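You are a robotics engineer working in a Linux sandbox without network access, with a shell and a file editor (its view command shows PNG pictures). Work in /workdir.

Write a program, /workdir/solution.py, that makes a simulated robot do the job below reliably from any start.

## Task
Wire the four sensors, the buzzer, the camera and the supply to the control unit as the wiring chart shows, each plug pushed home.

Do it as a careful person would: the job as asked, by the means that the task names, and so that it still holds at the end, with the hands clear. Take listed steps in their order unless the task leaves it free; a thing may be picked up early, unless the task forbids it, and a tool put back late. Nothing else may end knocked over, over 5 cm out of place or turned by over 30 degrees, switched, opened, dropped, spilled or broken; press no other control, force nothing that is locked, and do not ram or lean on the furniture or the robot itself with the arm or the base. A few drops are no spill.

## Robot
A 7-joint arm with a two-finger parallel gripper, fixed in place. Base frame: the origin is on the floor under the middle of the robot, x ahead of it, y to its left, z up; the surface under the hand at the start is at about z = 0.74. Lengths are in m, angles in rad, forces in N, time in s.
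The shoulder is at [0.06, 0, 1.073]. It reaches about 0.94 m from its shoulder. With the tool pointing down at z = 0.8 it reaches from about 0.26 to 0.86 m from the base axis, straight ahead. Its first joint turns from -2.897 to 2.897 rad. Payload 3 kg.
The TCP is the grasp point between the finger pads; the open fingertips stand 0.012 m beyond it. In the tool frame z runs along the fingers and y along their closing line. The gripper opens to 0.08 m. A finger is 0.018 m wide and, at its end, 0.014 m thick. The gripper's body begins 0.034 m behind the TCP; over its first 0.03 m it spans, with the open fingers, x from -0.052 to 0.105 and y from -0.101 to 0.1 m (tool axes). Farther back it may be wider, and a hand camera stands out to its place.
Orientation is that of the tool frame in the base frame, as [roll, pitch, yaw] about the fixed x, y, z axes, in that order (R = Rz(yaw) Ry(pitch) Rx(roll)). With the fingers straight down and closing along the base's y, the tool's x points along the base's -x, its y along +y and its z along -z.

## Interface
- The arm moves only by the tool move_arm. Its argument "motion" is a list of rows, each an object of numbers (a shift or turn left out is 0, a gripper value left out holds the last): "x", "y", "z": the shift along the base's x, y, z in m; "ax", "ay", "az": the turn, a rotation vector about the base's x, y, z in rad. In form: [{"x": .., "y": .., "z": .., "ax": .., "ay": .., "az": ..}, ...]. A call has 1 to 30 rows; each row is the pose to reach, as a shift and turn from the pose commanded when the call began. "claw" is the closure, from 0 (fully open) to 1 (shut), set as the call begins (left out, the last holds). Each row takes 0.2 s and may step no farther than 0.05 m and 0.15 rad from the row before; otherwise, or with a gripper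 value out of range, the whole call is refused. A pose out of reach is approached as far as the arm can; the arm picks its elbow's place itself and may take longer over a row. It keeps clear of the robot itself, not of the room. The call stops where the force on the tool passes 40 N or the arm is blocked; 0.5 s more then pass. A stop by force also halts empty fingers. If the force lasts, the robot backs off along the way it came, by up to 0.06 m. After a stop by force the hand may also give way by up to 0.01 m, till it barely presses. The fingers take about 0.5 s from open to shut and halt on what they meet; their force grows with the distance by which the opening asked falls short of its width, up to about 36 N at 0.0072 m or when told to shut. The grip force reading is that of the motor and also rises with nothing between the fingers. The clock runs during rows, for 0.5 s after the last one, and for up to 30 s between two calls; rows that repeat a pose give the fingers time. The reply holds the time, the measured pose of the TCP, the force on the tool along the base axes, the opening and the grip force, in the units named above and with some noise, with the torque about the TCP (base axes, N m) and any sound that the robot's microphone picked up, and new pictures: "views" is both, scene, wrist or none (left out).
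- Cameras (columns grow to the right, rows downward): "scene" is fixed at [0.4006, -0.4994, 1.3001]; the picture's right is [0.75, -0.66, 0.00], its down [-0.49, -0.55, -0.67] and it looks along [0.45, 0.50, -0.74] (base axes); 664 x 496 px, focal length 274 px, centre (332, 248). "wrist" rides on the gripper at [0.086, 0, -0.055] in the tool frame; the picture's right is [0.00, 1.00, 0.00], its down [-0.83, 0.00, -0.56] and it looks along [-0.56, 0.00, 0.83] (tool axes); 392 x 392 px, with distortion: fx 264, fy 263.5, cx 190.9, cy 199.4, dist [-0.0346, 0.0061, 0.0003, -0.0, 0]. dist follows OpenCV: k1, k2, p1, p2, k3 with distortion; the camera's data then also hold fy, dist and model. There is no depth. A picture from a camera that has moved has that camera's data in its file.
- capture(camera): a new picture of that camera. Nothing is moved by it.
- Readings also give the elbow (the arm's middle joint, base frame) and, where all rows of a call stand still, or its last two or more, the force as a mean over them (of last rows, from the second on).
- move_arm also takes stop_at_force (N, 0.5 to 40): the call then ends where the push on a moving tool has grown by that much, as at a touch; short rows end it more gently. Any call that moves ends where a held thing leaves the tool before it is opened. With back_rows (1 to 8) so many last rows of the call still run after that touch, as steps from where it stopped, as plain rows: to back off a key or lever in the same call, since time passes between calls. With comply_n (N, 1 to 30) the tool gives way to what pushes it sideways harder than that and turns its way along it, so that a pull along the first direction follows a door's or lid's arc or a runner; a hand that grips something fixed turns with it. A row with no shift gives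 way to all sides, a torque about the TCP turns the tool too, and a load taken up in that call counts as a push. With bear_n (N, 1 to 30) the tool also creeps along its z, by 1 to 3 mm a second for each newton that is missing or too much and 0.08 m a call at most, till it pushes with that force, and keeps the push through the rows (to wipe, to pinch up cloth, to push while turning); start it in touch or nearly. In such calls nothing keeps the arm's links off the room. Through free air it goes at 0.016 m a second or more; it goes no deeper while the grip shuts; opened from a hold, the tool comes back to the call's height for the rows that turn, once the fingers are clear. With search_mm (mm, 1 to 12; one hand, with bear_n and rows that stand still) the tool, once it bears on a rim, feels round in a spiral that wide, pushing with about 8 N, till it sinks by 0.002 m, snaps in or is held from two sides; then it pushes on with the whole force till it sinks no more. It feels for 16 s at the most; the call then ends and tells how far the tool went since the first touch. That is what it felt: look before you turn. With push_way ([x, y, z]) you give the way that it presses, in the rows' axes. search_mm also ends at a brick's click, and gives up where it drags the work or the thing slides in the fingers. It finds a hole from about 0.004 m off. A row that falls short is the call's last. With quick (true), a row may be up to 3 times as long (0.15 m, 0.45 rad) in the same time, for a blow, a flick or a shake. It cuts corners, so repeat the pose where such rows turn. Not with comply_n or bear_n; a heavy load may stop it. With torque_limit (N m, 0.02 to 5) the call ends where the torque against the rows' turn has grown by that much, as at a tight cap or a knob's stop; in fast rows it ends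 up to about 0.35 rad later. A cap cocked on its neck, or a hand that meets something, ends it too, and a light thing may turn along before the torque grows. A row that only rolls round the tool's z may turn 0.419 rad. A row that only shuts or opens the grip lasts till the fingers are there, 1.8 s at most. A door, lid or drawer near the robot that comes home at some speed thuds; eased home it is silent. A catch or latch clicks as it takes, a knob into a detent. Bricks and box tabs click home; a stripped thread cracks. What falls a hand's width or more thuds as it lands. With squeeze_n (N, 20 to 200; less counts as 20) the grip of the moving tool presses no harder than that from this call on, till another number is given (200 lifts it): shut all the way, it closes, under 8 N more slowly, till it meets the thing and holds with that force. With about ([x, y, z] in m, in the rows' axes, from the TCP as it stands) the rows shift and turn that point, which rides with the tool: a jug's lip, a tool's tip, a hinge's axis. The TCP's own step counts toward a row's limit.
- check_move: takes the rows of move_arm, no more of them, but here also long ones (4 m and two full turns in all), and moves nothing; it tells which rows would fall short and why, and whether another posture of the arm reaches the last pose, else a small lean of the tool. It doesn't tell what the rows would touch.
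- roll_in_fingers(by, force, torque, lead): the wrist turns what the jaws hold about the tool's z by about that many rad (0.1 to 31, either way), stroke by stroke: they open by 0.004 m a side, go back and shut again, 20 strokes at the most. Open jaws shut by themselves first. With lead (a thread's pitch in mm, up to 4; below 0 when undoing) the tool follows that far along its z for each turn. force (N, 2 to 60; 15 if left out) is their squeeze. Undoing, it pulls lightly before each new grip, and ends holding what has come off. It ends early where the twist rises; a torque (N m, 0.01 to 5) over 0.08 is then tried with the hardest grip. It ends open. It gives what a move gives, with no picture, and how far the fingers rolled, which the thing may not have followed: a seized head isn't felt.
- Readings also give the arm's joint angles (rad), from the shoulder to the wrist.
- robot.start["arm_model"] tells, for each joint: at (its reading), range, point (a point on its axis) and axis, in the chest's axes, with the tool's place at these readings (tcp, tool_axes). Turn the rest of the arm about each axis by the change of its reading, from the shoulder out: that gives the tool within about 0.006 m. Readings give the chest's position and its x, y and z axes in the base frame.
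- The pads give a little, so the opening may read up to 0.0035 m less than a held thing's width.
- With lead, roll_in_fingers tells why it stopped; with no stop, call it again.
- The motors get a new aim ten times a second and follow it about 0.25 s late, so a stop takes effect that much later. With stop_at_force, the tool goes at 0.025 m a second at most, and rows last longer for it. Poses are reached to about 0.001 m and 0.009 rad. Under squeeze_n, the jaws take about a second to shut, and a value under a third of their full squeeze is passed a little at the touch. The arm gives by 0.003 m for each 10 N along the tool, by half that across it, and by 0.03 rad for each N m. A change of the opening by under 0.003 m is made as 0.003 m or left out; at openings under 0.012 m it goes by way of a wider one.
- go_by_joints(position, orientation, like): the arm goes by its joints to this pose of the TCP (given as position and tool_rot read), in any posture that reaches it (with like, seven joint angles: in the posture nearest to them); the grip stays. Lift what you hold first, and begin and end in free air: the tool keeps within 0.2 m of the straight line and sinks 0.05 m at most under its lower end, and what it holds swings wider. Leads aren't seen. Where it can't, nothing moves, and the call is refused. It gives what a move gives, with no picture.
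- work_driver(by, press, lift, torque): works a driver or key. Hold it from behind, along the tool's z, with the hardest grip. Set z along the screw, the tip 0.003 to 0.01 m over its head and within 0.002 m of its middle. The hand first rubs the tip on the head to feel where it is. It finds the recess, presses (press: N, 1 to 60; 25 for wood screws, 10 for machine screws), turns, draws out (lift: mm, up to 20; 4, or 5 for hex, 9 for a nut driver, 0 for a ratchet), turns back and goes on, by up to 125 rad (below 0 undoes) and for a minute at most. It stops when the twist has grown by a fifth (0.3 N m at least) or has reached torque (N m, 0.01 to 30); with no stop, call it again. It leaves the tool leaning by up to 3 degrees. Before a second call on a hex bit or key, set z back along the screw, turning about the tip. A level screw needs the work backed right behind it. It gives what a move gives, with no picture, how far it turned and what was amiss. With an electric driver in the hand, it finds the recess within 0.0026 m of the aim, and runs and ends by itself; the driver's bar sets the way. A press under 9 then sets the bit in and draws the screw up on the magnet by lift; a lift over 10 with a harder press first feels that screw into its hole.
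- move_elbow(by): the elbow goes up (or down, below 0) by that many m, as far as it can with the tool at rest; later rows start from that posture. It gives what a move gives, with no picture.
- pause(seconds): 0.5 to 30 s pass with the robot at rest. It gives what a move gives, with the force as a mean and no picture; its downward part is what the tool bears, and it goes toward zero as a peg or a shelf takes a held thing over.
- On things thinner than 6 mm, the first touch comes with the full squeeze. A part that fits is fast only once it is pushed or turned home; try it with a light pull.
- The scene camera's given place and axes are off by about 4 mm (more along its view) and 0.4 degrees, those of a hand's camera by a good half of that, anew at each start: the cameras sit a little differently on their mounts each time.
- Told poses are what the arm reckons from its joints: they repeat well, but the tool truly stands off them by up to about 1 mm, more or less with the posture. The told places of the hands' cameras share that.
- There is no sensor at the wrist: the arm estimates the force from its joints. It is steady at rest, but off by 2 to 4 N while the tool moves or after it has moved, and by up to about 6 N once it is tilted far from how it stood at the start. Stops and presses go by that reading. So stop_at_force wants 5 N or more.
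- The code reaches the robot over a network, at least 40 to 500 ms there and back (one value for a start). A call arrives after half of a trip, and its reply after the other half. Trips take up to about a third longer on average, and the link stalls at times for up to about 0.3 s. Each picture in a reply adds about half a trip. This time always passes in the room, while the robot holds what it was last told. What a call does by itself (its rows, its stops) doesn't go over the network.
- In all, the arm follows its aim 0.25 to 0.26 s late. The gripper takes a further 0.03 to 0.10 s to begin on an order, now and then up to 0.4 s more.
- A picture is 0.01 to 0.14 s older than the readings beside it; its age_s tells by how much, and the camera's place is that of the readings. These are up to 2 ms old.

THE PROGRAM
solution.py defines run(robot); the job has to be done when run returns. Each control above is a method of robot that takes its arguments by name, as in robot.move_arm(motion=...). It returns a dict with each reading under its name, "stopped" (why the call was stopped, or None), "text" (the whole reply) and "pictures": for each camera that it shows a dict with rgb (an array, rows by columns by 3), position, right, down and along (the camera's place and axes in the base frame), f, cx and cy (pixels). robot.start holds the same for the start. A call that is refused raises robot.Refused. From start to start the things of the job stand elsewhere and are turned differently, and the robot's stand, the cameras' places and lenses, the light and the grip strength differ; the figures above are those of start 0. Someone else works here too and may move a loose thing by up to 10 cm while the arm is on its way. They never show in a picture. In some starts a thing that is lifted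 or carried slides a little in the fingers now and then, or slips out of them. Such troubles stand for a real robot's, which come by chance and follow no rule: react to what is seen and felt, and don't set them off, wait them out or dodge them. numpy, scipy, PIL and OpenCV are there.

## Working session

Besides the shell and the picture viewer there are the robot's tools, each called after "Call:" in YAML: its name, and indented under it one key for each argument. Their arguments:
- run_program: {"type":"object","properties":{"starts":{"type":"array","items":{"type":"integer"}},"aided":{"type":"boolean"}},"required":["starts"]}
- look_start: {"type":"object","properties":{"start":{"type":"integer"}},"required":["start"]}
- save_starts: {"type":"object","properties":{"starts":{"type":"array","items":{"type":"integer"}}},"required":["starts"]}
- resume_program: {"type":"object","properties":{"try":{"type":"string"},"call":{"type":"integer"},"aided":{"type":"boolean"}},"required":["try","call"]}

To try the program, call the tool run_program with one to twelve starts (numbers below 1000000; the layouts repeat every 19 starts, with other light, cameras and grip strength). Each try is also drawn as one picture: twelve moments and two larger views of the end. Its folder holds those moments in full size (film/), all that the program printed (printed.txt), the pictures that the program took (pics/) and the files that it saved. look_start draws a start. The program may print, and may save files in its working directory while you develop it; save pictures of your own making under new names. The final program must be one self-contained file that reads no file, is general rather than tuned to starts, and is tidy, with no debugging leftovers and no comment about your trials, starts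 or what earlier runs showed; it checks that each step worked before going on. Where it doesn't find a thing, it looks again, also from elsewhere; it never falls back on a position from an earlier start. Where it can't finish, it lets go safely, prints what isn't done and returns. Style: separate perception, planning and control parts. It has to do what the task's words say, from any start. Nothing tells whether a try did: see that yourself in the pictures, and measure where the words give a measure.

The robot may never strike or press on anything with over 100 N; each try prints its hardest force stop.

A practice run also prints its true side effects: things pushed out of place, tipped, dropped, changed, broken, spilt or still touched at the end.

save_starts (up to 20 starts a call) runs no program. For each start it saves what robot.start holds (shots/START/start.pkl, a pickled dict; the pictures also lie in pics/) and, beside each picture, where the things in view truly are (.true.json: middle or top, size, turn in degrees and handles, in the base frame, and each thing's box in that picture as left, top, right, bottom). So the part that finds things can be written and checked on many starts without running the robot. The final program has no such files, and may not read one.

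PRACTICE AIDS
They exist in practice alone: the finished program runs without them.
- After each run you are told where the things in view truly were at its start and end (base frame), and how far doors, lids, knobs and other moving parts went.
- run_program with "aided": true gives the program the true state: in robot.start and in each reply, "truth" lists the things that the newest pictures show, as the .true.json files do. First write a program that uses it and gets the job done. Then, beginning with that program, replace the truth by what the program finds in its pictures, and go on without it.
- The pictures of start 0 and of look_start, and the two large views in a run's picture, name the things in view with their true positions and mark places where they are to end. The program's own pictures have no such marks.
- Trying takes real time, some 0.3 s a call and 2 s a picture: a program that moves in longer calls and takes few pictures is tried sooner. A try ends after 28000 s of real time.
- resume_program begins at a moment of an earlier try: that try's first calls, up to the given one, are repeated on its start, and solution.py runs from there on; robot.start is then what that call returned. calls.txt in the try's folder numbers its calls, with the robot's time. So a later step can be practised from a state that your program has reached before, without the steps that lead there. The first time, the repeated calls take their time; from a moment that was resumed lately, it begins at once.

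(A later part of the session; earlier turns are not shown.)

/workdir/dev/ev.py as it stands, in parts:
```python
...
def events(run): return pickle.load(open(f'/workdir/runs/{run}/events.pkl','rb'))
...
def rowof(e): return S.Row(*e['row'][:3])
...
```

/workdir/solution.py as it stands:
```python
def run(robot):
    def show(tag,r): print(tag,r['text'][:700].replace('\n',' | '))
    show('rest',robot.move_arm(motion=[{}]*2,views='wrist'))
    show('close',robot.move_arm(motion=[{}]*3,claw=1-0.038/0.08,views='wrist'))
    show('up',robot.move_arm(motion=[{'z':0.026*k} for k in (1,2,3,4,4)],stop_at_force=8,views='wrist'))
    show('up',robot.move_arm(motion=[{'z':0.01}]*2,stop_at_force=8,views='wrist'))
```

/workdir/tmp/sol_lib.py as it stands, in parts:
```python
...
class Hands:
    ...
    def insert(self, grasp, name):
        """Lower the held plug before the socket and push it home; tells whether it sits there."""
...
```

```bash
cd /workdir; ls runs/019_start50/pics | tail; python3 - <<'E'
import cv2,glob,numpy as np
F=sorted(glob.glob('runs/019_start50/pics/*wrist.png'))[-4:]
print(F)
cv2.imwrite('tmp/a.png',np.hstack([cv2.resize(cv2.rotate(cv2.imread(f),cv2.ROTATE_180)[20:260,76:316],None,fx=2,fy=2,interpolation=cv2.INTER_CUBIC) for f in F[:3]]))
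E
grep -l "passed its limit" runs/*/log.txt; grep -h -B4 "passed its limit" runs/0{0,1}[0-7]*/log.txt | cut -c1-190
```

```text
629_wrist.json
629_wrist.png
630_wrist.json
630_wrist.png
631_wrist.json
631_wrist.png
632_wrist.json
632_wrist.png
['runs/019_start50/pics/629_wrist.png', 'runs/019_start50/pics/630_wrist.png', 'runs/019_start50/pics/631_wrist.png', 'runs/019_start50/pics/632_wrist.png']
runs/009_start2/log.txt
runs/009_start6/log.txt
runs/010_start0/log.txt
runs/010_start6/log.txt
runs/011_start6/log.txt
runs/014_start14/log.txt
runs/018_start50/log.txt
  #36 t78 6 {} (417,279,110.2) w15.9 F [-0.3, -1.5, 1.4]   
 ev 2 overhead #38 1
PULL black (330,219,12.0) 0.0862999998122354
  #39 t86 17 {'claw': 0.8} (330,219,26.5) w15.9 F [-0.2, 0.2, 0.9]   
  #40 t88 5 {'stop_at_force': 6} (330,220,11.7) w15.9 F [-2.3, -1.3, 1.6]   stopped in row 5: the force on the tool passed its limit at 40 N (the readings are from after the stop); the c
--
 ev 0 overhead #18 3
PULL yellow (324,19,12.0) 0.08999987245886817
  #19 t53 14 {'claw': 0.8} (324,18,26.9) w16.0 F [1.4, 1.5, -0.4]   
  #20 t54 5 {'stop_at_force': 6} (324,19,11.8) w16.0 F [1.1, 0.8, 0.6]   stopped in row 5: the force on the tool passed its limit at 53 N (the readings are from after the stop); the c
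--
  #395 t756 6 {'stop_at_force': 8} (90,-89,105.2) w15.0 F [-0.5, -0.9, 0.2]   
  #396 t768 11 {'stop_at_force': 8} (41,179,84.6) w15.0 F [0.5, -1.2, -0.7]   
  #397 t770 3 {'stop_at_force': 8} (41,180,44.1) w15.0 F [-1.0, -1.1, -0.3]   
  #398 t771 2 {} (41,180,42.9) w15.0 F [-0.9, -1.2, 0.2]   
  #399 t775 2 {'bear_n': 30, 'search_mm': 5} (22,179,43.7) w15.0 F [-0.2, -0.3, 0.0] snap [0.0076, -0.0006, 0.001] stopped in row 2: the force on the tool passed its limit at 40 N (the 
--
 grasp plug cost 0.71 off -6.0 rise 9.4 open 26 lean 12 roll 7 blue(69,-321,8.0) h-65 p0 s0.93 [T9 e0.7,1.6,-0.4 dh1 tp0]
  #466 t930 12 {'claw': 0.68} (74,-316,79.8) w26.0 F [-0.3, 2.0, 1.6]   
  #467 t932 3 {'stop_at_force': 8} (73,-315,36.0) w26.0 F [1.7, -1.1, 1.9]   
  #468 t935 9 {'stop_at_force': 7} (73,-316,17.6) w26.0 F [-1.0, 1.9, 1.7]   stopped in row 9: the force on the tool changed by as much as was aske
  #469 t936 3 {'claw': 1.0} (73,-317,19.1) w15.1 F [0.0, 1.3, 0.0]   stopped in row 2: the force on the tool passed its limit at 40 N (the 
```

View /workdir/tmp/a.png

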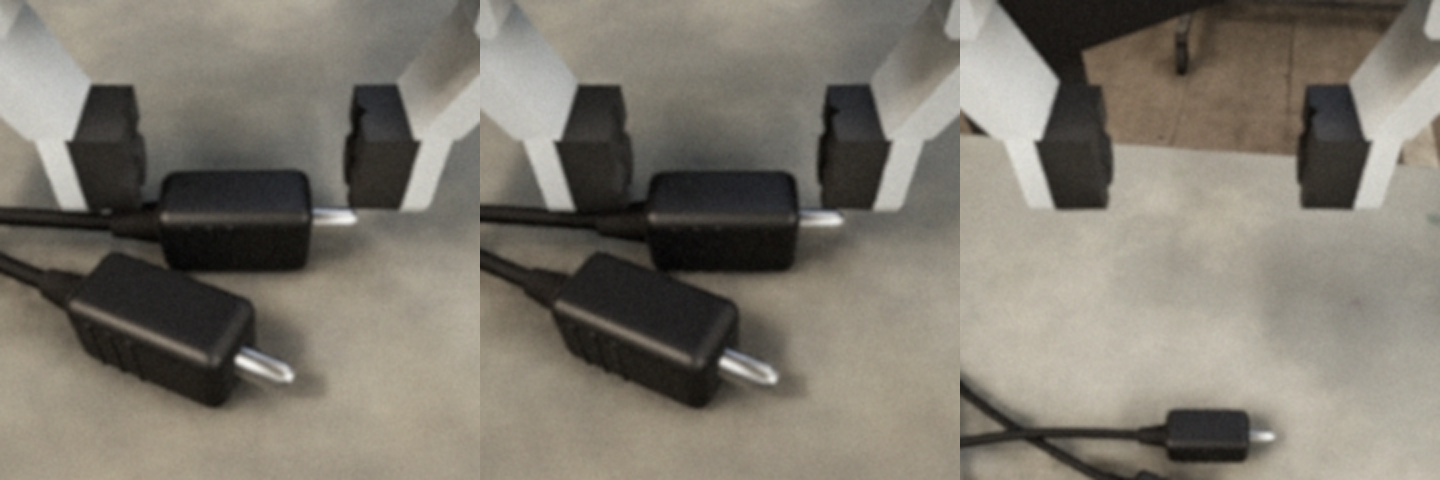

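```bash
cd /workdir; cat parts/10_camera.py; sed -n '/^@dataclass/,/^def ring_cand/p;/^def adjust_row/,/^def seen_empty/p' parts/20_row.py; python3 - <<'E'
import sys; sys.path.insert(0,'/workdir/dev')
from ev import *
import glob,re
for run in sorted(glob.glob('runs/01[147]_start*')):
    try: e=events(run[5:])[0]
    except Exception: continue
    row=rowof(e); L=open(run+'/log.txt').read()
    T=re.findall(r"'stop_at_force': 5\} \(-?\d+,-?\d+,([\d.]+)\).*stopped",L)
    print(run[5:],'table %.1f'%(1000*(row.table-0.74)),'mount',np.round(1000*e['row'][3],1),'touch',[round(float(t)-12+1000*(row.table-0.74),1) for t in T][:6])
E
```

```text
# ---------------------------------------------------------------------------
# Perception: the camera
# ---------------------------------------------------------------------------

class View:
    """A picture with its camera; `mount` corrects the told place (shift, turn)."""

    def __init__(self, picture, mount=None):
        self.picture = picture
        self.rgb = np.ascontiguousarray(picture['rgb'], np.uint8)
        self.axes = np.array([picture['right'], picture['down'], picture['along']], float)
        self.place = np.array(picture['position'], float)
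        if mount is not None:
            self.place = self.place + mount[:3] @ self.axes
            self.axes = Rotation.from_rotvec(mount[3:]).as_matrix() @ self.axes
        self.matrix = np.array([[picture['f'], 0, picture['cx']],
                                [0, picture.get('fy', picture['f']), picture['cy']],
                                [0, 0, 1.0]])
        self.dist = np.array(picture.get('dist', np.zeros(5)), float)

    def project(self, points):
        local = (np.asarray(points) - self.place) @ self.axes.T
        depth = np.maximum(local[..., 2], 1e-4)
        x, y = local[..., 0] / depth, local[..., 1] / depth
        r2 = np.minimum(x * x + y * y, 3.0)
        gain = 1 + r2 * (self.dist[0] + r2 * self.dist[1])
        skew = 2 * (self.dist[2] * y + self.dist[3] * x)
        return np.stack([self.matrix[0, 0] * (x * (gain + skew) + self.dist[3] * r2) + self.matrix[0, 2],
                         self.matrix[1, 1] * (y * (gain + skew) + self.dist[2] * r2) + self.matrix[1, 2]], -1)

    def on_level(self, pixels, z):
        """Where the rays through these pixels meet the level z."""
        pixels = np.asarray(pixels, float)
        flat = cv2.undistortPoints(pixels.reshape(-1, 1, 2), self.matrix, self.dist).reshape(-1, 2)
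        rays = np.c_[flat, np.ones(len(flat))] @ self.axes
        reach = (z - self.place[2]) / np.minimum(rays[:, 2], -0.05)
        return (self.place + reach[:, None] * rays).reshape(pixels.shape[:-1] + (3,))

    def sample(self, image, points, outside=0.0):
        """The values of an image of this view at a 2-D array of points in the room."""
        pixels = self.project(points).astype(np.float32)
        return cv2.remap(image, pixels[..., 0], pixels[..., 1], cv2.INTER_LINEAR,
                         borderMode=cv2.BORDER_CONSTANT, borderValue=outside)

    def grey(self):
        return cv2.cvtColor(self.rgb, cv2.COLOR_RGB2GRAY).astype(np.float32)

@dataclass
class Row:
    """The common front of the devices. `out` runs from it toward the robot, `side` to the left."""
    middle: np.ndarray
    heading: float
    sides: dict = field(default_factory=lambda: dict(SOCKETS))

    @property
    def table(self):
        return self.middle[2] - SOCKET_HEIGHT

    def point(self, out, side, height):
        return (self.middle - out * ahead(self.heading) + side * left_of(self.heading)
                + (height - SOCKET_HEIGHT) * UP)

    def socket(self, name):
        return self.point(0.0, self.sides[name], SOCKET_HEIGHT)

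    def out(self, points):
        return (self.middle[:2] - np.asarray(points)[..., :2]) @ ahead(self.heading)[:2]

    def side(self, points):
        return (np.asarray(points)[..., :2] - self.middle[:2]) @ left_of(self.heading)[:2]


def ring_candidates(view):
def adjust_row(pictures, row, mount):
    """Fit the row, each socket and the camera's mount to the rings in these pictures.

    Returns the row, the mount and the names of the sockets that were seen.
    """
    names = list(SOCKETS)
    sightings = []
    for picture in pictures:
        view = View(picture, mount)
        rings = {name: locate_ring(view, row, name) for name in names}
        sightings.append({name: pixel for name, pixel in rings.items() if pixel is not None})
    spacing = np.array(list(SOCKETS.values()))

    def unpack(x):
        return Row(x[:3], x[3], dict(zip(names, spacing + x[10:]))), x[4:10]

    def misfit(x):
        trial, trial_mount = unpack(x)
        parts = [(x[2:3] - TABLE_Z - SOCKET_HEIGHT) / 0.003, x[4:7] / 0.003, x[7:10] / 0.006, x[10:] / 0.001]
        for picture, rings in zip(pictures, sightings):
            if rings:
                seen = View(picture, trial_mount).project([trial.socket(name) for name in rings])
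                parts.append(((seen - np.array(list(rings.values()))) / 0.4).ravel())
        return np.concatenate(parts)

    start = np.r_[row.middle, row.heading, mount, np.zeros(len(names))]
    fit = optimize.least_squares(misfit, start, loss='soft_l1', x_scale=0.001)
    return (*unpack(fit.x), {name for rings in sightings for name in rings})

011_start0 table 0.6 mount [ 1.8  2.4  2.4 -1.5 -1.4 -1.4] touch []
011_start2 table 1.2 mount [-1.5 -0.3  1.3  3.5 -3.2 -0.4] touch [np.float64(0.6), np.float64(0.4)]
011_start5 table 0.4 mount [0.5 0.7 0.7 0.  0.6 0. ] touch [np.float64(0.0)]
011_start6 table 0.4 mount [-0.3  1.7  1.6 -0.3 -1.9  1.1] touch [np.float64(0.6), np.float64(0.3)]
014_start12 table 0.1 mount [ 2.1  2.8  2.  -2.4 -1.8 -2.1] touch [np.float64(0.4), np.float64(4.3), np.float64(1.6), np.float64(0.3), np.float64(0.3), np.float64(0.5)]
014_start14 table -0.4 mount [-0.9 -0.1 -0.3  0.8 -0.6 -3.9] touch [np.float64(0.4), np.float64(0.4)]
014_start35 table 1.8 mount [ 2.   0.7  2.7  1.1 -2.6  0.8] touch [np.float64(0.1), np.float64(4.1), np.float64(4.7)]
014_start41 table 1.7 mount [-2.6  1.2  4.7 -1.7  0.7  2. ] touch []
014_start42 table 0.2 mount [-0.7  0.2  0.   0.8 -3.8  2.8] touch []
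014_start45 table 0.4 mount [-1.1  2.6  2.4 -1.2 -3.5 -0. ] touch []
014_start46 table -1.0 mount [ 1.   0.2 -1.   1.6 -2.3 -2. ] touch [np.float64(1.2), np.float64(-0.0), np.float64(0.2)]
014_start47 table 0.2 mount [1.1 2.2 1.4 2.2 4.6 4.7] touch [np.float64(0.1), np.float64(0.2), np.float64(0.2), np.float64(0.0), np.float64(0.2), np.float64(0.2)]
014_start48 table 0.8 mount [-2.2 -0.8  0.9 -2.3  1.2  0.2] touch [np.float64(0.3), np.float64(0.3), np.float64(0.3), np.float64(0.1)]
014_start49 table -0.3 mount [ 4.6  0.4  0.2 -1.9  2.9  0.3] touch [np.float64(1.0), np.float64(0.8), np.float64(0.8), np.float64(0.6), np.float64(0.6)]
014_start51 table -1.4 mount [ 2.1  0.9 -0.6  3.  -0.8  3.8] touch []
014_start53 table 0.4 mount [-1.4 -1.8 -0.4  1.  -1.   1.6] touch [np.float64(1.0)]
017_start12 table 0.1 mount [ 2.3  2.9  2.  -2.5 -1.2 -2. ] touch [np.float64(0.3), np.float64(0.3), np.float64(0.4), np.float64(3.6), np.float64(0.2)]
017_start14 table -0.4 mount [-1.2 -0.1 -0.4  0.6 -0.8 -4. ] touch []
017_start18 table 1.3 mount [-1.   0.5  2.2 -0.8  2.2  4.7] touch []
017_start22 table -1.0 mount [-1.8 -1.  -1.7  2.3 -3.7 -1.2] touch []
017_start25 table 2.1 mount [ 0.4 -0.   3.5 -1.6 -6.9  6.5] touch []
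017_start35 table 0.9 mount [ 1.3  1.3  3.6 -2.1 -3.8  1.1] touch [np.float64(-0.0)]
017_start42 table 0.1 mount [-0.8  0.1  0.   1.  -3.9  2.4] touch []
017_start47 table 0.1 mount [0.1 2.2 1.3 1.4 3.  4.9] touch [np.float64(4.4), np.float64(-0.1)]
017_start49 table -0.4 mount [ 4.5  0.3  0.2 -2.1  3.1  0.4] touch []
017_start50 table -2.0 mount [-0.7  0.8 -1.9  3.5 -1.  -0.2] touch [np.float64(0.5)]
```

```bash
cd /workdir; ls; wc -l parts/*; cat dev/build.sh
```

```text
__pycache__
dev
old
parts
pics
runs
shots
solution.py
start0
tmp
   59 parts/00_head.py
   48 parts/10_camera.py
  137 parts/20_row.py
  230 parts/30_plugs.py
  191 parts/40_cords.py
  140 parts/50_grasp.py
  275 parts/55_order.py
  127 parts/60_arm.py
   65 parts/70_eyes.py
  155 parts/80_hands.py
  184 parts/90_job.py
 1611 total
cd /workdir; if [ "$1" = final ]; then cat parts/*.py > solution.py; else cat parts/*.py dev/trace.py > solution.py; fi; python3 -m py_compile solution.py && wc -l solution.py
```

```bash
cd /workdir; cat parts/00_head.py parts/60_arm.py parts/70_eyes.py
```

```text
"""Wire a parking aid: seven leads, fourteen plugs, each pushed home.

Perception finds the row of sockets, the plugs and the run of the cords in the
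pictures of the hand camera. Planning chooses the next lead, its plug and the
grip. Control moves the arm and checks each step by sight, feel and sound.
"""
import functools
import itertools
import re
from dataclasses import dataclass, field, replace

import cv2
import numpy as np
from scipy import ndimage, optimize
from scipy.spatial.transform import Rotation

# ---------------------------------------------------------------------------
# The job and the shapes of its parts (m)
# ---------------------------------------------------------------------------

# The sockets as they stand in their row, with their spacing to the left of its middle.
SOCKETS = {
    'sensor A': 0.345, 'sensor B': 0.290, 'sensor C': 0.235, 'sensor D': 0.180,
    'unit A': 0.114, 'unit B': 0.076, 'unit C': 0.038, 'unit D': 0.0,
    'unit BUZZ': -0.038, 'unit CAM': -0.076, 'unit 12V': -0.114,
    'buzzer': -0.187, 'camera': -0.257, 'supply': -0.336,
}
# The wiring chart: the colour of the lead, its left socket and its right socket.
CHART = [
    ('black', 'sensor A', 'unit A'), ('black', 'sensor B', 'unit B'),
    ('black', 'sensor C', 'unit C'), ('black', 'sensor D', 'unit D'),
    ('blue', 'unit BUZZ', 'buzzer'), ('yellow', 'unit CAM', 'camera'),
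    ('red', 'unit 12V', 'supply'),
]
TABLE_Z = 0.74
TABLE_EDGE = 0.32                   # from the front of the devices
SOCKET_HEIGHT = 0.034
RING_INNER, RING_OUTER = 0.0032, 0.0096
DEVICE_HEIGHT = 0.056
BODY_HALF_LENGTH, BODY_HALF_WIDTH = 0.015, 0.008
PLUG_HALF_LENGTH = 0.025            # from the middle to the pin's tip, or to where the cord begins
CORD_LENGTH, CORD_RADIUS = 0.38, 0.002
CAMERA_IN_TOOL = np.array([0.086, 0.0, -0.055])
FINGER_HALF_WIDTH, FINGER_THICKNESS, FINGER_TIP = 0.009, 0.014, 0.012
COLOURS = ('black', 'blue', 'yellow', 'red')
UP = np.array([0.0, 0.0, 1.0])


def ahead(heading):
    return np.array([np.cos(heading), np.sin(heading), 0.0])


def left_of(heading):
    return np.array([-np.sin(heading), np.cos(heading), 0.0])


def wrap(angle):
    return (angle + np.pi) % (2 * np.pi) - np.pi


# ---------------------------------------------------------------------------
# Control: the arm
# ---------------------------------------------------------------------------

def turn_between(first, second):
    return Rotation.from_matrix(second @ first.T).as_rotvec()


def motion_row(shift, turn):
    return dict(zip(('x', 'y', 'z', 'ax', 'ay', 'az'), map(float, np.r_[shift, turn])))


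class Arm:
    """Moves the tool to poses of the base frame and keeps the last readings."""
    MID_TURN = 0.4              # the middle of the wrist's range, as a heading against the way the arm points

    def __init__(self, robot):
        self.robot = robot
        self.reply = robot.start
        self.sounds = []

    def call(self, control, **arguments):
        self.reply = getattr(self.robot, control)(**arguments)
        self.sounds += re.findall(r'\w+', str(self.reply.get('heard') or ''))

    @property
    def position(self):
        return np.array(self.reply['position'], float)

    @property
    def axes(self):
        return Rotation.from_euler('xyz', self.reply['tool_rot']).as_matrix()

    @property
    def opening(self):
        return self.reply['gripper_width']

    def motion(self, poses):
        """The rows for these poses; the turn runs on smoothly past half a circle."""
        rows, last = [], np.zeros(3)
        for position, axes in poses:
            turn = turn_between(self.axes, axes)
            other_way = turn * (1 - 2 * np.pi / max(np.linalg.norm(turn), 1e-9))
            last = min(turn, other_way, key=lambda option: np.linalg.norm(option - last))
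            rows.append(motion_row(position - self.position, last))
        return rows

    def waypoints(self, poses, step):
        """Short steps through the poses. The hand turns by way of the middle of the wrist's range."""
        def bearing(position, axes):
            return wrap(np.arctan2(-axes[0, 1], axes[1, 1]) - np.arctan2(position[1], position[0]) - self.MID_TURN)

        rows, last = [], (self.position, self.axes)
        for pose in poses:
            swing = wrap(np.arctan2(pose[0][1], pose[0][0]) - np.arctan2(last[0][1], last[0][0]))
            spin = (bearing(*pose) - bearing(*last) + swing) * UP
            tip = turn_between(last[1], Rotation.from_rotvec(-spin).as_matrix() @ pose[1])
            count = int(np.ceil(max(np.linalg.norm(pose[0] - last[0]) / step,
                                    np.hypot(np.linalg.norm(spin), np.linalg.norm(tip)) / 0.12, 1)))
            for share in np.arange(1, count + 1) / count:
                turn = Rotation.from_rotvec(share * spin) * Rotation.from_rotvec(share * tip)
                rows.append((last[0] + share * (pose[0] - last[0]), turn.as_matrix() @ last[1]))
            last = pose
        return rows

    def move(self, *poses, step=0.04, look=False, opening=None, **options):
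        """Go through the poses; tells whether the tool got to the last one without a stop."""
        if opening is not None:
            options['claw'] = 1 - opening / 0.08
        rows = self.waypoints(poses, step)
        rows.append(rows[-1])
        while rows:
            batch, rows = rows[:22], rows[22:]
            views = {'views': 'wrist'} if look and not rows else {}
            self.call('move_arm', motion=self.motion(batch), **views, **options)
            if self.reply['stopped'] or np.linalg.norm(self.position - batch[-1][0]) > 0.006:
                return False
            if rows and np.linalg.norm(turn_between(self.axes, batch[-1][1])) > 0.03:
                return False
        return True

    def creep(self, *poses, step=0.03, loosely=False):
        """Go through the poses slowly, ending where something holds the tool back twice at the same place.

        With `loosely`, a pose that is a little out of reach is passed as nearly as the arm can.
        """
        for pose in poses:
            stops = []
            while not self.move(pose, step=step, stop_at_force=8):
                if 'force' not in (self.reply['stopped'] or ''):
                    if loosely:
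                        break
                    return False
                if len(stops) > 2 or any(np.linalg.norm(self.position - stop) < 0.02 for stop in stops):
                    return False
                stops.append(self.position)
        return True

    def above(self, height):
        """The present pose, raised to this height if it is lower."""
        return np.r_[self.position[:2], max(height, self.position[2])], self.axes

    def set_fingers(self, opening):
        self.call('move_arm', motion=[{}] * 3, claw=1 - opening / 0.08)

    def reaches(self, *poses):
        rows = self.waypoints(poses, 0.2)
        rows = rows[::-1][::4][::-1]
        return not self.robot.check_move(motion=self.motion(rows)).get('would fall short')

    def go_home(self):
        """Back to the first posture, by the joints."""
        start = self.robot.start
        try:
            self.call('go_by_joints', position=start['position'], orientation=start['tool_rot'],
                      like=start['joint angles'])
        except self.robot.Refused:
            self.move((np.array(start['position']), Rotation.from_euler('xyz', start['tool_rot']).as_matrix()))

    def straighten(self):
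        """Undo a twist of the upper arm, which builds up over many moves and narrows the reach."""
        if abs(self.reply['joint angles'][2] - self.robot.start['joint angles'][2]) > 0.4:
            self.go_home()

    def picture(self):
        return self.reply['pictures'].get('wrist') or self.robot.capture(camera='wrist')['pictures']['wrist']

# ---------------------------------------------------------------------------
# Control: looking
# ---------------------------------------------------------------------------

class Eyes:
    """Takes the hand camera to where it sees what is asked for."""

    def __init__(self, arm):
        self.arm = arm
        self.row, self.mount = None, np.zeros(6)

    def take_picture(self, poses):
        """A picture from the first of these poses that the arm reaches, with the fingers wide open."""
        for pose in poses:
            if self.arm.reaches(pose):
                self.arm.move(pose, look=True, opening=0.08)
                return self.arm.picture()
        return None

    def find_row(self):
        """Find the sockets roughly, then measure them and the camera's mount from six sides."""
        position, axes = self.arm.position, self.arm.axes
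        picture = self.arm.picture()
        for turn in np.radians([25, -25, 50, -50, 75]):
            row, support = guess_row(*ring_candidates(View(picture)))
            if support > 1.2:
                self.row = row
                pictures = [self.take_picture([(row.point(out, side, 0.17), tool_axes(row.heading + np.radians(yaw)))
                                               for out in (0.12, 0.16, 0.2)])
                            for side, yaw in ((0.27, -20), (0.2, 20), (0.03, -25), (0.03, 25), (-0.18, -20), (-0.26, 20))]
                for _ in range(2):
                    self.row, self.mount, seen = adjust_row([p for p in pictures if p], self.row, self.mount)
                if len(seen) >= len(SOCKETS) - 1:
                    return True
                self.row, self.mount = None, np.zeros(6)
            spin = Rotation.from_rotvec(turn * UP)
            picture = self.take_picture([(spin.apply(position), spin.as_matrix() @ axes)]) or picture
        return False

    def sights(self, choices, seated):
        """A view for each list of camera poses (place, heading, lean), from the first in reach."""
        pictures = [self.take_picture([(place - tool_axes(heading, lean) @ CAMERA_IN_TOOL, tool_axes(heading, lean))
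                                       for place, heading, lean in poses]) for poses in choices]
        return [Sight(View(picture, self.mount), self.row, seated) for picture in pictures if picture]

    def overhead(self, sides, seated, out=0.245, height=0.36):
        """Views from above at these places along the row, beginning at the nearer end."""
        sides = sorted(sides, reverse=self.row.side(self.arm.position) > np.mean(sides))
        choices = [[(self.row.point(out + back, side, height), self.row.heading, np.radians(lean))
                    for back, lean in ((0, -22), (0.02, -20), (0.05, -16), (0.09, -12))] for side in sides]
        sights = self.sights(choices, seated)
        if len(sights) < len(sides):
            self.arm.go_home()
            sights = self.sights(choices, seated)
        return sights

    def around(self, plug, seated, quarters):
        """Close views of a plug, each turned by so many quarter turns from looking along it."""
        outward = np.arctan2(plug.middle[1], plug.middle[0])
        lengthwise = wrap(plug.heading - outward + np.pi * (abs(wrap(plug.heading - outward)) > np.pi / 2))
        gazes = [lengthwise - np.copysign(np.pi / 2, lengthwise) * quarter for quarter in quarters]
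        return self.sights([[(np.r_[plug.middle[:2], self.row.table + 0.2] - 0.085 * ahead(outward + gaze)
                              - back * ahead(outward), outward + np.clip(gaze, -1.6, 1.6), np.radians(-10))
                             for back in (0, 0.025, -0.03, 0.05, 0.08, 0.12)] for gaze in gazes], seated)
```

```bash
cd /workdir; cat parts/80_hands.py
```

```text
# ---------------------------------------------------------------------------
# Control: picking, carrying and plugging
# ---------------------------------------------------------------------------

class Hands:
    CARRY_HEIGHT = 0.105
    CLEAR_HEIGHT = 0.13
    STAND_OFF = 0.019           # from the seat; the pin's tip is then 9 mm clear of the socket
    HANG_LENGTH, HANG_OFFSET = 0.405, 0.06      # of a hanging lead's lower end, below and behind the held plug

    def __init__(self, arm, row):
        self.arm, self.row = arm, row

    def holding(self, grasp):
        low, high = {'cord': (0.0012, 0.0065), 'ends': (0.026, 0.032)}.get(grasp.kind, (0.0135, 0.017))
        return low < self.arm.opening < high

    def let_go(self, grasp):
        """Open the fingers and draw them up; if they are caught under a cord, step aside and try again."""
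        arm, row = self.arm, self.row
        arm.set_fingers({'cord': 0.017, 'ends': 0.038}.get(grasp.kind, 0.022))
        low = arm.position[2]
        for out, side in ((1, 0), (0, 1), (0, -2), (2, 1)):
            if arm.creep(arm.above(row.table + self.CLEAR_HEIGHT)):
                return
            down = np.r_[arm.position[:2], max(arm.position[2] - 0.03, low)]
            arm.creep((down, arm.axes), (down + 0.025 * (side * left_of(row.heading) - out * ahead(row.heading)), arm.axes))

    def pick(self, grasp):
        """Grip the plug or its cord where it lies; tells whether that alone is between the fingers."""
        arm, axes = self.arm, grasp.axes
        over = np.r_[grasp.position[:2], self.row.table + self.CLEAR_HEIGHT]
        if arm.move((over, axes), (over - 0.05 * UP, axes), opening=grasp.opening):
            on_table = grasp.position[2] < self.row.table + FINGER_TIP + 0.001
            near = grasp.position + (0.003 if on_table else 0.0) * UP
            if arm.creep((near + 0.018 * UP, axes)):
                arm.move((near, axes), step=0.0025, stop_at_force=7)
            if arm.position[2] < near[2] + 0.002:
                if on_table:
                    arm.move((grasp.position - 0.003 * UP, axes), step=0.001, stop_at_force=5)
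                    arm.move((arm.position + 0.0008 * UP, axes))
                arm.set_fingers(0.0)
                if self.holding(grasp):
                    return True
        self.let_go(grasp)
        return False

    def laying_pose(self, grasp, place, heading):
        return grasp.hand_for(np.r_[place[:2], self.row.table + BODY_HALF_WIDTH + 0.001], heading)

    def lay_down(self, grasp, place, heading, lift=0.02):
        """Take the held plug to this place just above the table and leave it there; tells whether it got there."""
        arm = self.arm
        position, axes = self.laying_pose(grasp, place, heading)
        level = max(position[2] + lift, arm.position[2])
        drawn_back = arm.position - 0.02 * (grasp.kind == 'cord') * ahead(grasp.plug.heading)
        arrived = arm.creep((np.r_[drawn_back[:2], level], arm.axes), (np.r_[position[:2], level], axes))
        arrived = arrived and self.holding(grasp)
        if self.holding(grasp) and self.row.out(arm.position) > 0.03:
            arm.move((np.r_[arm.position[:2], position[2]], arm.axes), step=0.004, stop_at_force=6)
        self.let_go(grasp)
        return arrived

    def haul_in(self, grasp, anchor, socket):
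        """Draw the held cord back over the table's edge toward its seated plug and lay it down toward the socket."""
        arm, row = self.arm, self.row
        way = np.sign(row.sides[socket] - row.side(anchor.middle))
        tether = np.linalg.norm(arm.position - anchor.tail)
        points = anchor.tail + tether * np.array([[-0.7, 0, 0.15], [-0.4, 0.15, 0.62], [-0.28, 0.55, 0.55], [-0.28, 0.5, 0]]) @ [
            ahead(row.heading), way * left_of(row.heading), UP]
        straight, turned = arm.axes, Rotation.from_rotvec(-1.3 * way * UP).as_matrix() @ arm.axes
        arrived = arm.creep(*zip(points, (straight, straight, turned, turned)), loosely=True) and self.holding(grasp)
        self.let_go(grasp)
        return arrived

    def carry(self, grasp, socket):
        """Lift the held plug over the others, first toward the devices."""
        arm, row = self.arm, self.row
        out, side = row.out(arm.position), row.side(arm.position)
        inward = row.point(min(out, 0.09), side + 0.25 * (row.sides[socket] - side), self.CARRY_HEIGHT)
        return arm.creep((arm.position + 0.02 * UP, arm.axes), (inward, arm.axes))

    def hanging_pose(self, grasp, point, heading, clearance):
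        """The pose of the tool at which the held lead hangs down to so far above this point."""
        top = np.r_[point[:2], self.row.table + self.HANG_LENGTH + clearance] + self.HANG_OFFSET * ahead(heading)
        return grasp.hand_for(top, heading)

    def lift_clear(self, grasp, top, axes, shake):
        """Draw the whole lead up to this pose; a shake throws off a cord that has caught on its lower plug."""
        arm = self.arm
        if not arm.creep((arm.position + 0.03 * UP, arm.axes), (top - 0.35 * UP, axes), (top, axes), loosely=True):
            return False
        if shake:
            for way in (left_of(self.row.heading), ahead(self.row.heading)):
                arm.move(*[(top - 0.02 * UP + swing * way, axes) for swing in (0.03, -0.03, 0.03, -0.03, 0)], step=0.048)
        return self.holding(grasp)

    def laying_path(self, grasp, curve):
        """The poses that set the hanging lead down along this curve, its lower plug first."""
        run = np.diff(curve, axis=0)
        headings = np.arctan2(run[:, 1], run[:, 0])
        facings = eased(self.row, headings)
        aloft = np.cumsum(np.linalg.norm(run, axis=1)[::-1])[::-1] + PLUG_HALF_LENGTH
        tip = curve[0] - 0.02 * ahead(headings[0])
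        poses = [self.hanging_pose(grasp, tip, facings[0], clearance) for clearance in (0.08, 0.0)]
        for k in np.flatnonzero(aloft > 0.11)[::4]:
            poses.append(grasp.hand_for(curve[k] + aloft[k] * (0.42 * ahead(headings[k]) + 0.82 * UP), facings[k]))
        return poses

    def push_home(self, grasp, socket, seat):
        """Push the held plug in, rocking it if it sticks; tells whether it snapped into its seat."""
        arm, heard = self.arm, len(self.arm.sounds)
        push = dict(bear_n=30, push_way=ahead(self.row.heading).tolist())
        arm.call('move_arm', motion=[{}] * 2, search_mm=5, **push)
        # A pin that hangs low makes the hand ride up at the hole, and has to be raised.
        tilt = left_of(self.row.heading) * (-1 if arm.position[2] > seat[2] + 0.0005 else 1)
        for turn in (0.12 * tilt, -0.22 * tilt, 0.1 * tilt + 0.05 * UP, -0.1 * UP):
            if 'snap' in arm.sounds[heard:] or not self.holding(grasp):
                break
            rows = [motion_row(np.zeros(3), min(share, 1) * turn) for share in np.arange(1, 11) / 8]
            arm.call('move_arm', motion=rows, about=(socket - arm.position).tolist(), **push)
        return 'snap' in arm.sounds[heard:] and self.holding(grasp) and np.linalg.norm(seat - arm.position) < 0.012

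    def insert(self, grasp, name):
        """Lower the held plug before the socket and push it home; tells whether it sits there."""
        arm = self.arm
        seat, axes = grasp.hand_for(seated_plug(self.row, name, grasp.plug.colour).middle, self.row.heading)
        ready = seat - self.STAND_OFF * ahead(self.row.heading)
        if not (self.holding(grasp) and arm.creep((ready + 0.042 * UP, axes), (ready, axes)) and self.holding(grasp)):
            return False
        arm.move((ready, axes))
        if not self.push_home(grasp, self.row.socket(name), seat):
            arm.move((ready, axes), step=0.005)
            return False
        self.let_go(grasp)
        return True

    def give_up(self, grasp, place, heading):
        """After a failure, leave the plug at this place if it is still held."""
        if self.holding(grasp):
            self.lay_down(grasp, place, heading)
        else:
            self.let_go(grasp)

    def press_again(self, plug):
        """Grip a seated plug and push it to the end of its socket."""
        arm, axes = self.arm, tool_axes(plug.heading, np.radians(15))
        grasp = Grasp(plug, 'plug', plug.points([[-0.007, 0, 0.0095]])[0], axes, 0.022, 0.0, np.radians(15), 0.0)
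        if not self.pick(grasp):
            return False
        arm.call('move_arm', motion=[{}] * 12, bear_n=30, push_way=ahead(plug.heading).tolist())
        self.let_go(grasp)
        return True
```

```bash
cd /workdir; cat parts/90_job.py parts/50_grasp.py
```

```text
# ---------------------------------------------------------------------------
# The job
# ---------------------------------------------------------------------------

class Wiring:
    """Keeps what has been plugged in, and works through the chart: look, plan one step, do it."""
    MOST_STEPS = 48
    MOST_CLEARINGS = 9
    SURE = 0.3                  # the most doubt about a lead that is acted on

    def __init__(self, arm, eyes):
        self.arm, self.eyes, self.row = arm, eyes, eyes.row
        self.hands = Hands(arm, self.row)
        self.seated = {}
        self.earlier = []       # the leads as they were last known
        self.failures = []      # grasps that came to nothing
        self.misses = []        # plugs that a step failed on, as they lay
        self.clearings = 0      # plugs laid aside since one last went in
        self.detours = 0        # how often in a row a plug meant for its socket was laid aside instead
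        self.found_out = 0      # how many plugs were seen to have come out again

    def open_sockets(self):
        return [name for _, *names in CHART for name in names if name not in self.seated]

    def setbacks(self, plug):
        return sum(plug.distance(missed) < 0.015 for missed in self.misses)

    def leads_in(self, sights):
        """The unfinished leads in these views, and whether all of them show whole and unmistakably."""
        leads, wanted = [], 0
        for colour in COLOURS:
            wires = [names for shade, *names in CHART if shade == colour and not set(names) <= set(self.seated)]
            anchors = [self.seated[name] for names in wires for name in names if name in self.seated]
            earlier = [lead for lead in self.earlier if lead.colour == colour]
            leads += find_leads(sights, colour, len(wires), anchors, earlier) if wires else []
            wanted += len(wires)
        return leads, len(leads) == wanted and all(lead.plugs[1].score and lead.doubt < self.SURE for lead in leads)

    def survey(self):
        """Check the seated plugs and find the loose ones, with a second look from elsewhere if need be."""
        sights = self.eyes.overhead([-0.27, -0.09, 0.09, 0.27], list(self.seated.values()))
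        for name in [name for name in self.seated if seen_empty([sight.view for sight in sights], self.row, name)]:
            del self.seated[name]
            self.found_out += 1
        leads, clear = self.leads_in(sights)
        if not clear:
            sights += self.eyes.overhead([-0.34, -0.18, 0.0, 0.18, 0.34], list(self.seated.values()), 0.21, 0.31)
            leads, clear = self.leads_in(sights)
        self.arm.straighten()
        self.earlier = [lead for lead in leads if lead.doubt < self.SURE] + ([] if clear else self.earlier[:7])
        return Layout(self.row, leads, self.seated, find_covers(sights, leads))

    def grasps_for(self, step, layout):
        """Look closely at the plug of this step; the ways to grip it, the best first."""
        plug, seated = step.plug, list(self.seated.values())
        others = [other for other in layout.loose if other is not plug]
        sights, grasps = [], []
        for quarters in ([1, 0], [-1]):
            sights += self.eyes.around(plug, seated, quarters)
            if not sights:
                continue
            close = fit_plug(sights, plug)
            found = plug.score > 0 and close.score > 0.47 and close.distance(plug) < 0.012
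            grasps = ranked(body_grasps(sights, close, others, seated), self.failures) if found else []
            if len(sights) > 1 and grasps and grasps[0].cost < 1:
                return grasps
        if len(sights) > 1 and (grasps or plug.score == 0 or self.setbacks(plug)):
            cords = [lead.cords[0] for lead in layout.leads if lead is not step.lead]
            grasps += ranked(cord_grasps(sights, plug, step.lead.cord_of(plug), cords, seated), self.failures)
        return sorted(grasps, key=lambda grasp: grasp.cost)

    def remember(self, step, plug, partner=None):
        """Note where the plug of this step is now, and its partner if that has moved with it."""
        others = [lead for lead in self.earlier if lead is not step.lead]
        if partner or step.lead in self.earlier:
            self.earlier = [replace(step.lead, plugs=(plug, partner or step.lead.partner_of(step.plug))), *others]

    def note_seated(self, step, socket, partner=None):
        self.seated[socket] = seated_plug(self.row, socket, step.plug.colour)
        self.remember(step, self.seated[socket], partner)
        self.clearings = self.detours = 0

    def plug_first_end(self, step, grasp, sockets, layout):
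        """Lift the lead clear of all others, lay it out from a free place to the socket and plug it in."""
        arm, hands, row = self.arm, self.hands, self.row
        heading = eased(row, grasp.plug.heading)
        tops = [hands.hanging_pose(grasp, point, heading, 0.1) for point in layout.lifting_points(step)]
        top = next(filter(arm.reaches, tops), tops[-1])
        ways = [(socket, curve, hands.laying_path(grasp, curve)) for _, socket, curve in layout.layings(step.lead, step.sockets)
                if socket in sockets][:40]
        socket, curve, path = next((way for way in ways if arm.reaches(way[2][0])), ways[0])
        if not hands.pick(grasp):
            return False
        if not hands.lift_clear(grasp, *top, shake=layout.first_catch(step.lead, step.plug) is not None):
            hands.give_up(grasp, grasp.plug.middle, heading)
            return False
        if not (arm.creep(*path, loosely=True) and hands.insert(grasp, socket)):
            hands.give_up(grasp, row.point(max(row.out(arm.position), 0.08), row.side(arm.position), 0.0), row.heading)
            return False
        self.note_seated(step, socket, Plug(step.plug.colour, curve[0], np.arctan2(*(curve[0] - curve[1])[1::-1]), spread=0.1))
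        return True

    def plug_second_end(self, step, grasp, socket):
        hands = self.hands
        if not hands.pick(grasp):
            return False
        if not (hands.carry(grasp, socket) and hands.insert(grasp, socket)):
            hands.give_up(grasp, grasp.plug.middle, grasp.plug.heading)
            return False
        self.note_seated(step, socket)
        return True

    def lay_aside(self, step, grasp, layout):
        heading = grasp.plug.heading if grasp.kind in ('cord', 'ends') else eased(self.row, grasp.plug.heading)
        lift = 0.02 + 0.025 * min(self.detours, 2)      # higher each time, to shake off what hangs on
        self.clearings += 1
        self.detours = self.detours + 1 if step.sockets else 0
        for place in layout.free_places(step, heading)[0][:40:2]:
            if self.arm.reaches((grasp.position, grasp.axes), self.hands.laying_pose(grasp, place, heading)):
                if not (self.hands.pick(grasp) and self.hands.lay_down(grasp, place, heading, lift)):
                    return False
                self.remember(step, Plug(step.plug.colour, place, heading))
                return True
        return False

    def carry_out(self, step, layout):
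        """Plug the step's plug in if it can be gripped for that, else lay it aside; tells whether that worked."""
        arm, first_end = self.arm, step.lead in layout.untouched
        plugging = step.sockets and (first_end or step.lead.doubt < self.SURE or self.detours > 1)

        @functools.lru_cache(None)
        def sockets_in_reach(lean):
            return [name for name in step.sockets if arm.reaches(
                (self.row.point(0.018, self.row.sides[name], SOCKET_HEIGHT + 0.01), tool_axes(self.row.heading, lean)))]

        tested = []
        for grasp in self.grasps_for(step, layout):
            inserting = plugging and grasp.kind == 'plug'
            if grasp.cost > 25 or len(tested) > 30:
                break
            if inserting and not sockets_in_reach(grasp.lean):
                continue
            if any(np.allclose(grasp.axes, other.axes) and grasp.kind != 'cord' for other in tested):
                continue
            tested.append(grasp)
            if not arm.reaches((grasp.position, grasp.axes)):
                continue
            if grasp.kind == 'cord' and not first_end and self.row.out(step.plug.middle) > BRINK:
                done = self.hands.pick(grasp) and self.hands.haul_in(grasp, step.lead.plugs[0], step.sockets[0])
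            elif not inserting:
                done = self.lay_aside(step, grasp, layout)
            elif first_end:
                done = self.plug_first_end(step, grasp, sockets_in_reach(grasp.lean), layout)
            else:
                done = self.plug_second_end(step, grasp, step.sockets[0])
            if not done:
                self.failures.append(grasp)
            return done
        return False

    def work(self):
        """Returns what is not done."""
        idle = 0
        for _ in range(self.MOST_STEPS):
            layout = self.survey()
            step = layout.next_step(self.setbacks, self.clearings < self.MOST_CLEARINGS)
            idle = 0 if step else idle + 1
            if not self.open_sockets() or idle > 2:
                break
            if step and not self.carry_out(step, layout):
                self.misses.append(step.plug)
        unsure = []
        if self.arm.sounds.count('pop') > self.found_out:
            unsure = [name for name, plug in self.seated.items() if not self.hands.press_again(plug)]
        return [f'no plug in {name}' for name in self.open_sockets()] + [f'{name} may be loose' for name in unsure]


def run(robot):
    arm = Arm(robot)
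    eyes = Eyes(arm)
    undone = Wiring(arm, eyes).work() if eyes.find_row() else ['the sockets were not found']
    print('Not done: ' + ', '.join(undone) + '.' if undone else 'All fourteen plugs are home.')

# ---------------------------------------------------------------------------
# Planning: the grip
# ---------------------------------------------------------------------------

NEAREST_REACH = 0.38        # nearer to the robot's axis the arm has no room to turn the hand


def tool_axes(heading, lean=0.0, roll=0.0):
    """The tool with its fingers down and its camera facing `heading`, tipped forward by `lean`."""
    upright = np.column_stack([-ahead(heading), left_of(heading), -UP])
    return (Rotation.from_rotvec(roll * ahead(heading))
            * Rotation.from_rotvec(-lean * left_of(heading))).as_matrix() @ upright


# The underside of the gripper's body and camera, in the tool frame.
HAND_POINTS = np.vstack([lattice(np.linspace(-0.045, 0.045, 5), np.linspace(-0.1, 0.1, 15), [-0.034]),
                         lattice([0.065, 0.085, 0.105], np.linspace(-0.045, 0.045, 7), [-0.036])])


def intrusion(row, seated, position, axes, opening):
    """How deep the hand at this pose reaches into the table, the devices or a seated plug; below 0 if clear."""
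    faces = opening / 2 + np.array([0, FINGER_THICKNESS - 0.001])
    fingers = lattice([-FINGER_HALF_WIDTH, 0, FINGER_HALF_WIDTH], np.r_[-faces, faces], [FINGER_TIP, 0, -0.015])
    points = position + np.vstack([HAND_POINTS, fingers]) @ axes.T
    out, side, height = row.out(points), row.side(points), points[:, 2] - row.table
    depths = [np.min([0.002 - out, DEVICE_HEIGHT - height, 0.39 - np.abs(side)], axis=0),
              0.02 - height[:len(HAND_POINTS)], 0.001 - height]
    for plug in seated:
        depths.append(np.min([0.042 - out, SOCKET_HEIGHT + 0.01 - height,
                              0.011 - np.abs(side - row.side(plug.middle))], axis=0))
    return np.concatenate(depths).max()


@dataclass
class Grasp:
    plug: Plug
    kind: str               # 'plug' is fit for plugging in; 'reversed', 'ends' and 'cord' only serve to move the plug
    position: np.ndarray
    axes: np.ndarray
    opening: float
    turn: float             # of the hand against the plug's heading
    lean: float             # of the hand once the plug is level
    cost: float

    def hand_for(self, middle, heading):
        """The pose of the tool that brings the held plug level to this place."""
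        axes = tool_axes(heading + self.turn, self.lean)
        return middle - axes @ ((self.plug.middle - self.position) @ self.axes), axes


class Surroundings:
    """The room around a plug as cubes of 2 mm, along its pin, to its left and above the table."""
    PITCH = 0.002

    def __init__(self, sights, plug, others):
        table = sights[0].row.table
        self.along, self.across, self.height = (np.arange(low, high + 1e-6, self.PITCH) for low, high
                                                in ((-0.06, 0.06), (-0.036, 0.036), (0.002, 0.044)))
        cubes = lattice(self.along, self.across, self.height)
        points = Plug(plug.colour, np.r_[plug.middle[:2], table], plug.heading).points(cubes)
        shape = (len(self.along), len(self.across), len(self.height))
        self.filled = ramp(clutter(sights, plug, points.reshape(*shape, 3)), 0.3, 0.7).reshape(shape)
        for other in others:
            offset = np.abs((points - other.middle) @ np.array([other.axis, left_of(other.heading), UP]).T)
            self.filled[(offset < [BODY_HALF_LENGTH, BODY_HALF_WIDTH, BODY_HALF_WIDTH]).all(1).reshape(shape)] = 1

    def volume(self, along, across, lowest):
        """What fills the box within these bounds, in cubic millimetres."""
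        def share(values, low, high):
            return np.clip(np.minimum(values - low, high - values) / self.PITCH + 0.5, 0, 1)
        return 8 * np.einsum('ijk,i,j,k->', self.filled, share(self.along, *along),
                             share(self.across, *across), share(self.height, lowest, 1.0), optimize=True)

    def in_the_way(self, offset, opening, tip):
        """What fingers that come down here would meet, or shut in between them."""
        reach = opening / 2 + FINGER_THICKNESS + 0.001
        along = (offset - FINGER_HALF_WIDTH - 0.002, offset + FINGER_HALF_WIDTH + 0.001)
        return self.volume(along, (-reach, reach), tip)


def body_grasps(sights, plug, others, seated):
    """Ways to grip the plug by its body."""
    row = sights[0].row
    room = Surroundings(sights, plug, others)
    stances = [('plug', 0.0, lean, 2 * abs(lean - 0.21)) for lean in np.radians([12, 16, 7, 2])]
    stances += [('reversed', np.pi, lean, 1.5 + abs(lean)) for lean in np.radians([0, 12, -12])]
    for offset, opening, rise in itertools.product([-0.006, -0.009, -0.003, 0.0], [0.026, 0.021], [0.0095, 0.0115]):
        grip = plug.middle + offset * plug.axis
        blocked = room.in_the_way(offset, opening, grip[2] + rise - FINGER_TIP - row.table + 0.001)
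        awkward = 100 * abs(offset + 0.006) + 0.3 * (opening < 0.025) + 0.3 * (rise > 0.01)
        for (kind, turn, lean, bother), roll in itertools.product(stances, np.radians([0, -7, 7])):
            axes = tool_axes(plug.heading + turn, lean, roll)
            position = grip + rise * Rotation.from_rotvec(roll * ahead(plug.heading + turn)).apply(UP)
            cost = (blocked / 100 + awkward + bother + 4 * abs(roll)
                    + 1000 * max(intrusion(row, seated, position, axes, opening), 0))
            yield Grasp(plug, kind, position, axes, opening, turn, lean - plug.pitch * np.cos(turn), cost)
    # Where a neighbour leaves no room beside it, the fingers take its two ends, above the pin and the cord.
    for shift, turn in itertools.product([0.0, 0.003, -0.003, 0.006, -0.006], [np.pi / 2, -np.pi / 2]):
        axes, opening = tool_axes(plug.heading + turn), 0.041
        position = plug.middle + shift * left_of(plug.heading) + (FINGER_TIP + 0.0035) * UP
        blocked = room.volume((-0.036, 0.036), (shift - 0.01, shift + 0.01), position[2] - FINGER_TIP - row.table + 0.001)
        cost = (2.2 + blocked / 100 + 100 * abs(shift) + 5 * abs(plug.pitch)
                + 1000 * max(intrusion(row, seated, position, axes, opening), 0))
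        yield Grasp(plug, 'ends', position, axes, opening, turn, 0.0, cost)


def cord_grasps(sights, plug, cord, other_cords, seated):
    """Ways to grip the plug's cord, where that lies free."""
    row = sights[0].row
    flat = replace(plug, middle=np.r_[plug.middle[:2], row.table + BODY_HALF_WIDTH], pitch=0.0)
    beside = np.arange(0.006, 0.025, 0.002)
    cubes = lattice(np.arange(-0.011, 0.012, 0.002), np.r_[-beside, beside], np.arange(0.002, 0.04, 0.002))
    for k in range(3, 26 if plug.score else 40, 2):
        heading = np.arctan2(*(cord[k - 2] - cord[k + 2])[1::-1])
        point, support = locate_cord(sights, plug.colour, cord[k], heading)
        tip = max(point[2] - 0.014, row.table)
        points = Plug(plug.colour, np.r_[point[:2], tip], heading).points(cubes)
        filled = np.min([sight.view.sample(sight.things, points[None], 1.0) for sight in sights], axis=0)
        gap = np.linalg.norm((np.vstack([cord[k + 12:], *other_cords]) - cord[k])[:, :2], axis=1).min()
        base = (3.5 + 8 * ramp(filled, 0.3, 0.7).sum() / 100 + 20 * k * CORD_STEP + 15 * max(0.8 - support, 0)
                + 10 * ramp(gap, 0.016, 0.008))
        outward = np.arctan2(point[1], point[0])
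        facing = heading + np.pi * (abs(wrap(heading - outward)) > np.pi / 2)
        for lean in np.radians([0, 10]):
            axes = tool_axes(facing, lean)
            position = np.r_[point[:2], tip + 0.4 * FINGER_HALF_WIDTH * lean] - FINGER_TIP * axes[:, 2]
            cost = base + 4 * lean + 1000 * max(intrusion(row, seated, position + 0.003 * UP, axes, 0.017), 0)
            if np.linalg.norm(point[:2]) > NEAREST_REACH and row.out(point) < TABLE_EDGE - 0.015:
                yield Grasp(flat, 'cord', position, axes, 0.017, facing - plug.heading, lean, cost)


def ranked(grasps, failures):
    """The grasps, the best first; one that is like a grasp that has failed counts as worse."""
    def cost(grasp):
        gaps = [np.linalg.norm(grasp.position - failed.position) for failed in failures
                if failed.kind == grasp.kind and failed.plug.distance(grasp.plug) < 0.015]
        return grasp.cost + sum(1.5 + 1.5 * (gap < 0.0025) for gap in gaps)

    return sorted((replace(grasp, cost=cost(grasp)) for grasp in grasps), key=lambda grasp: grasp.cost)
```

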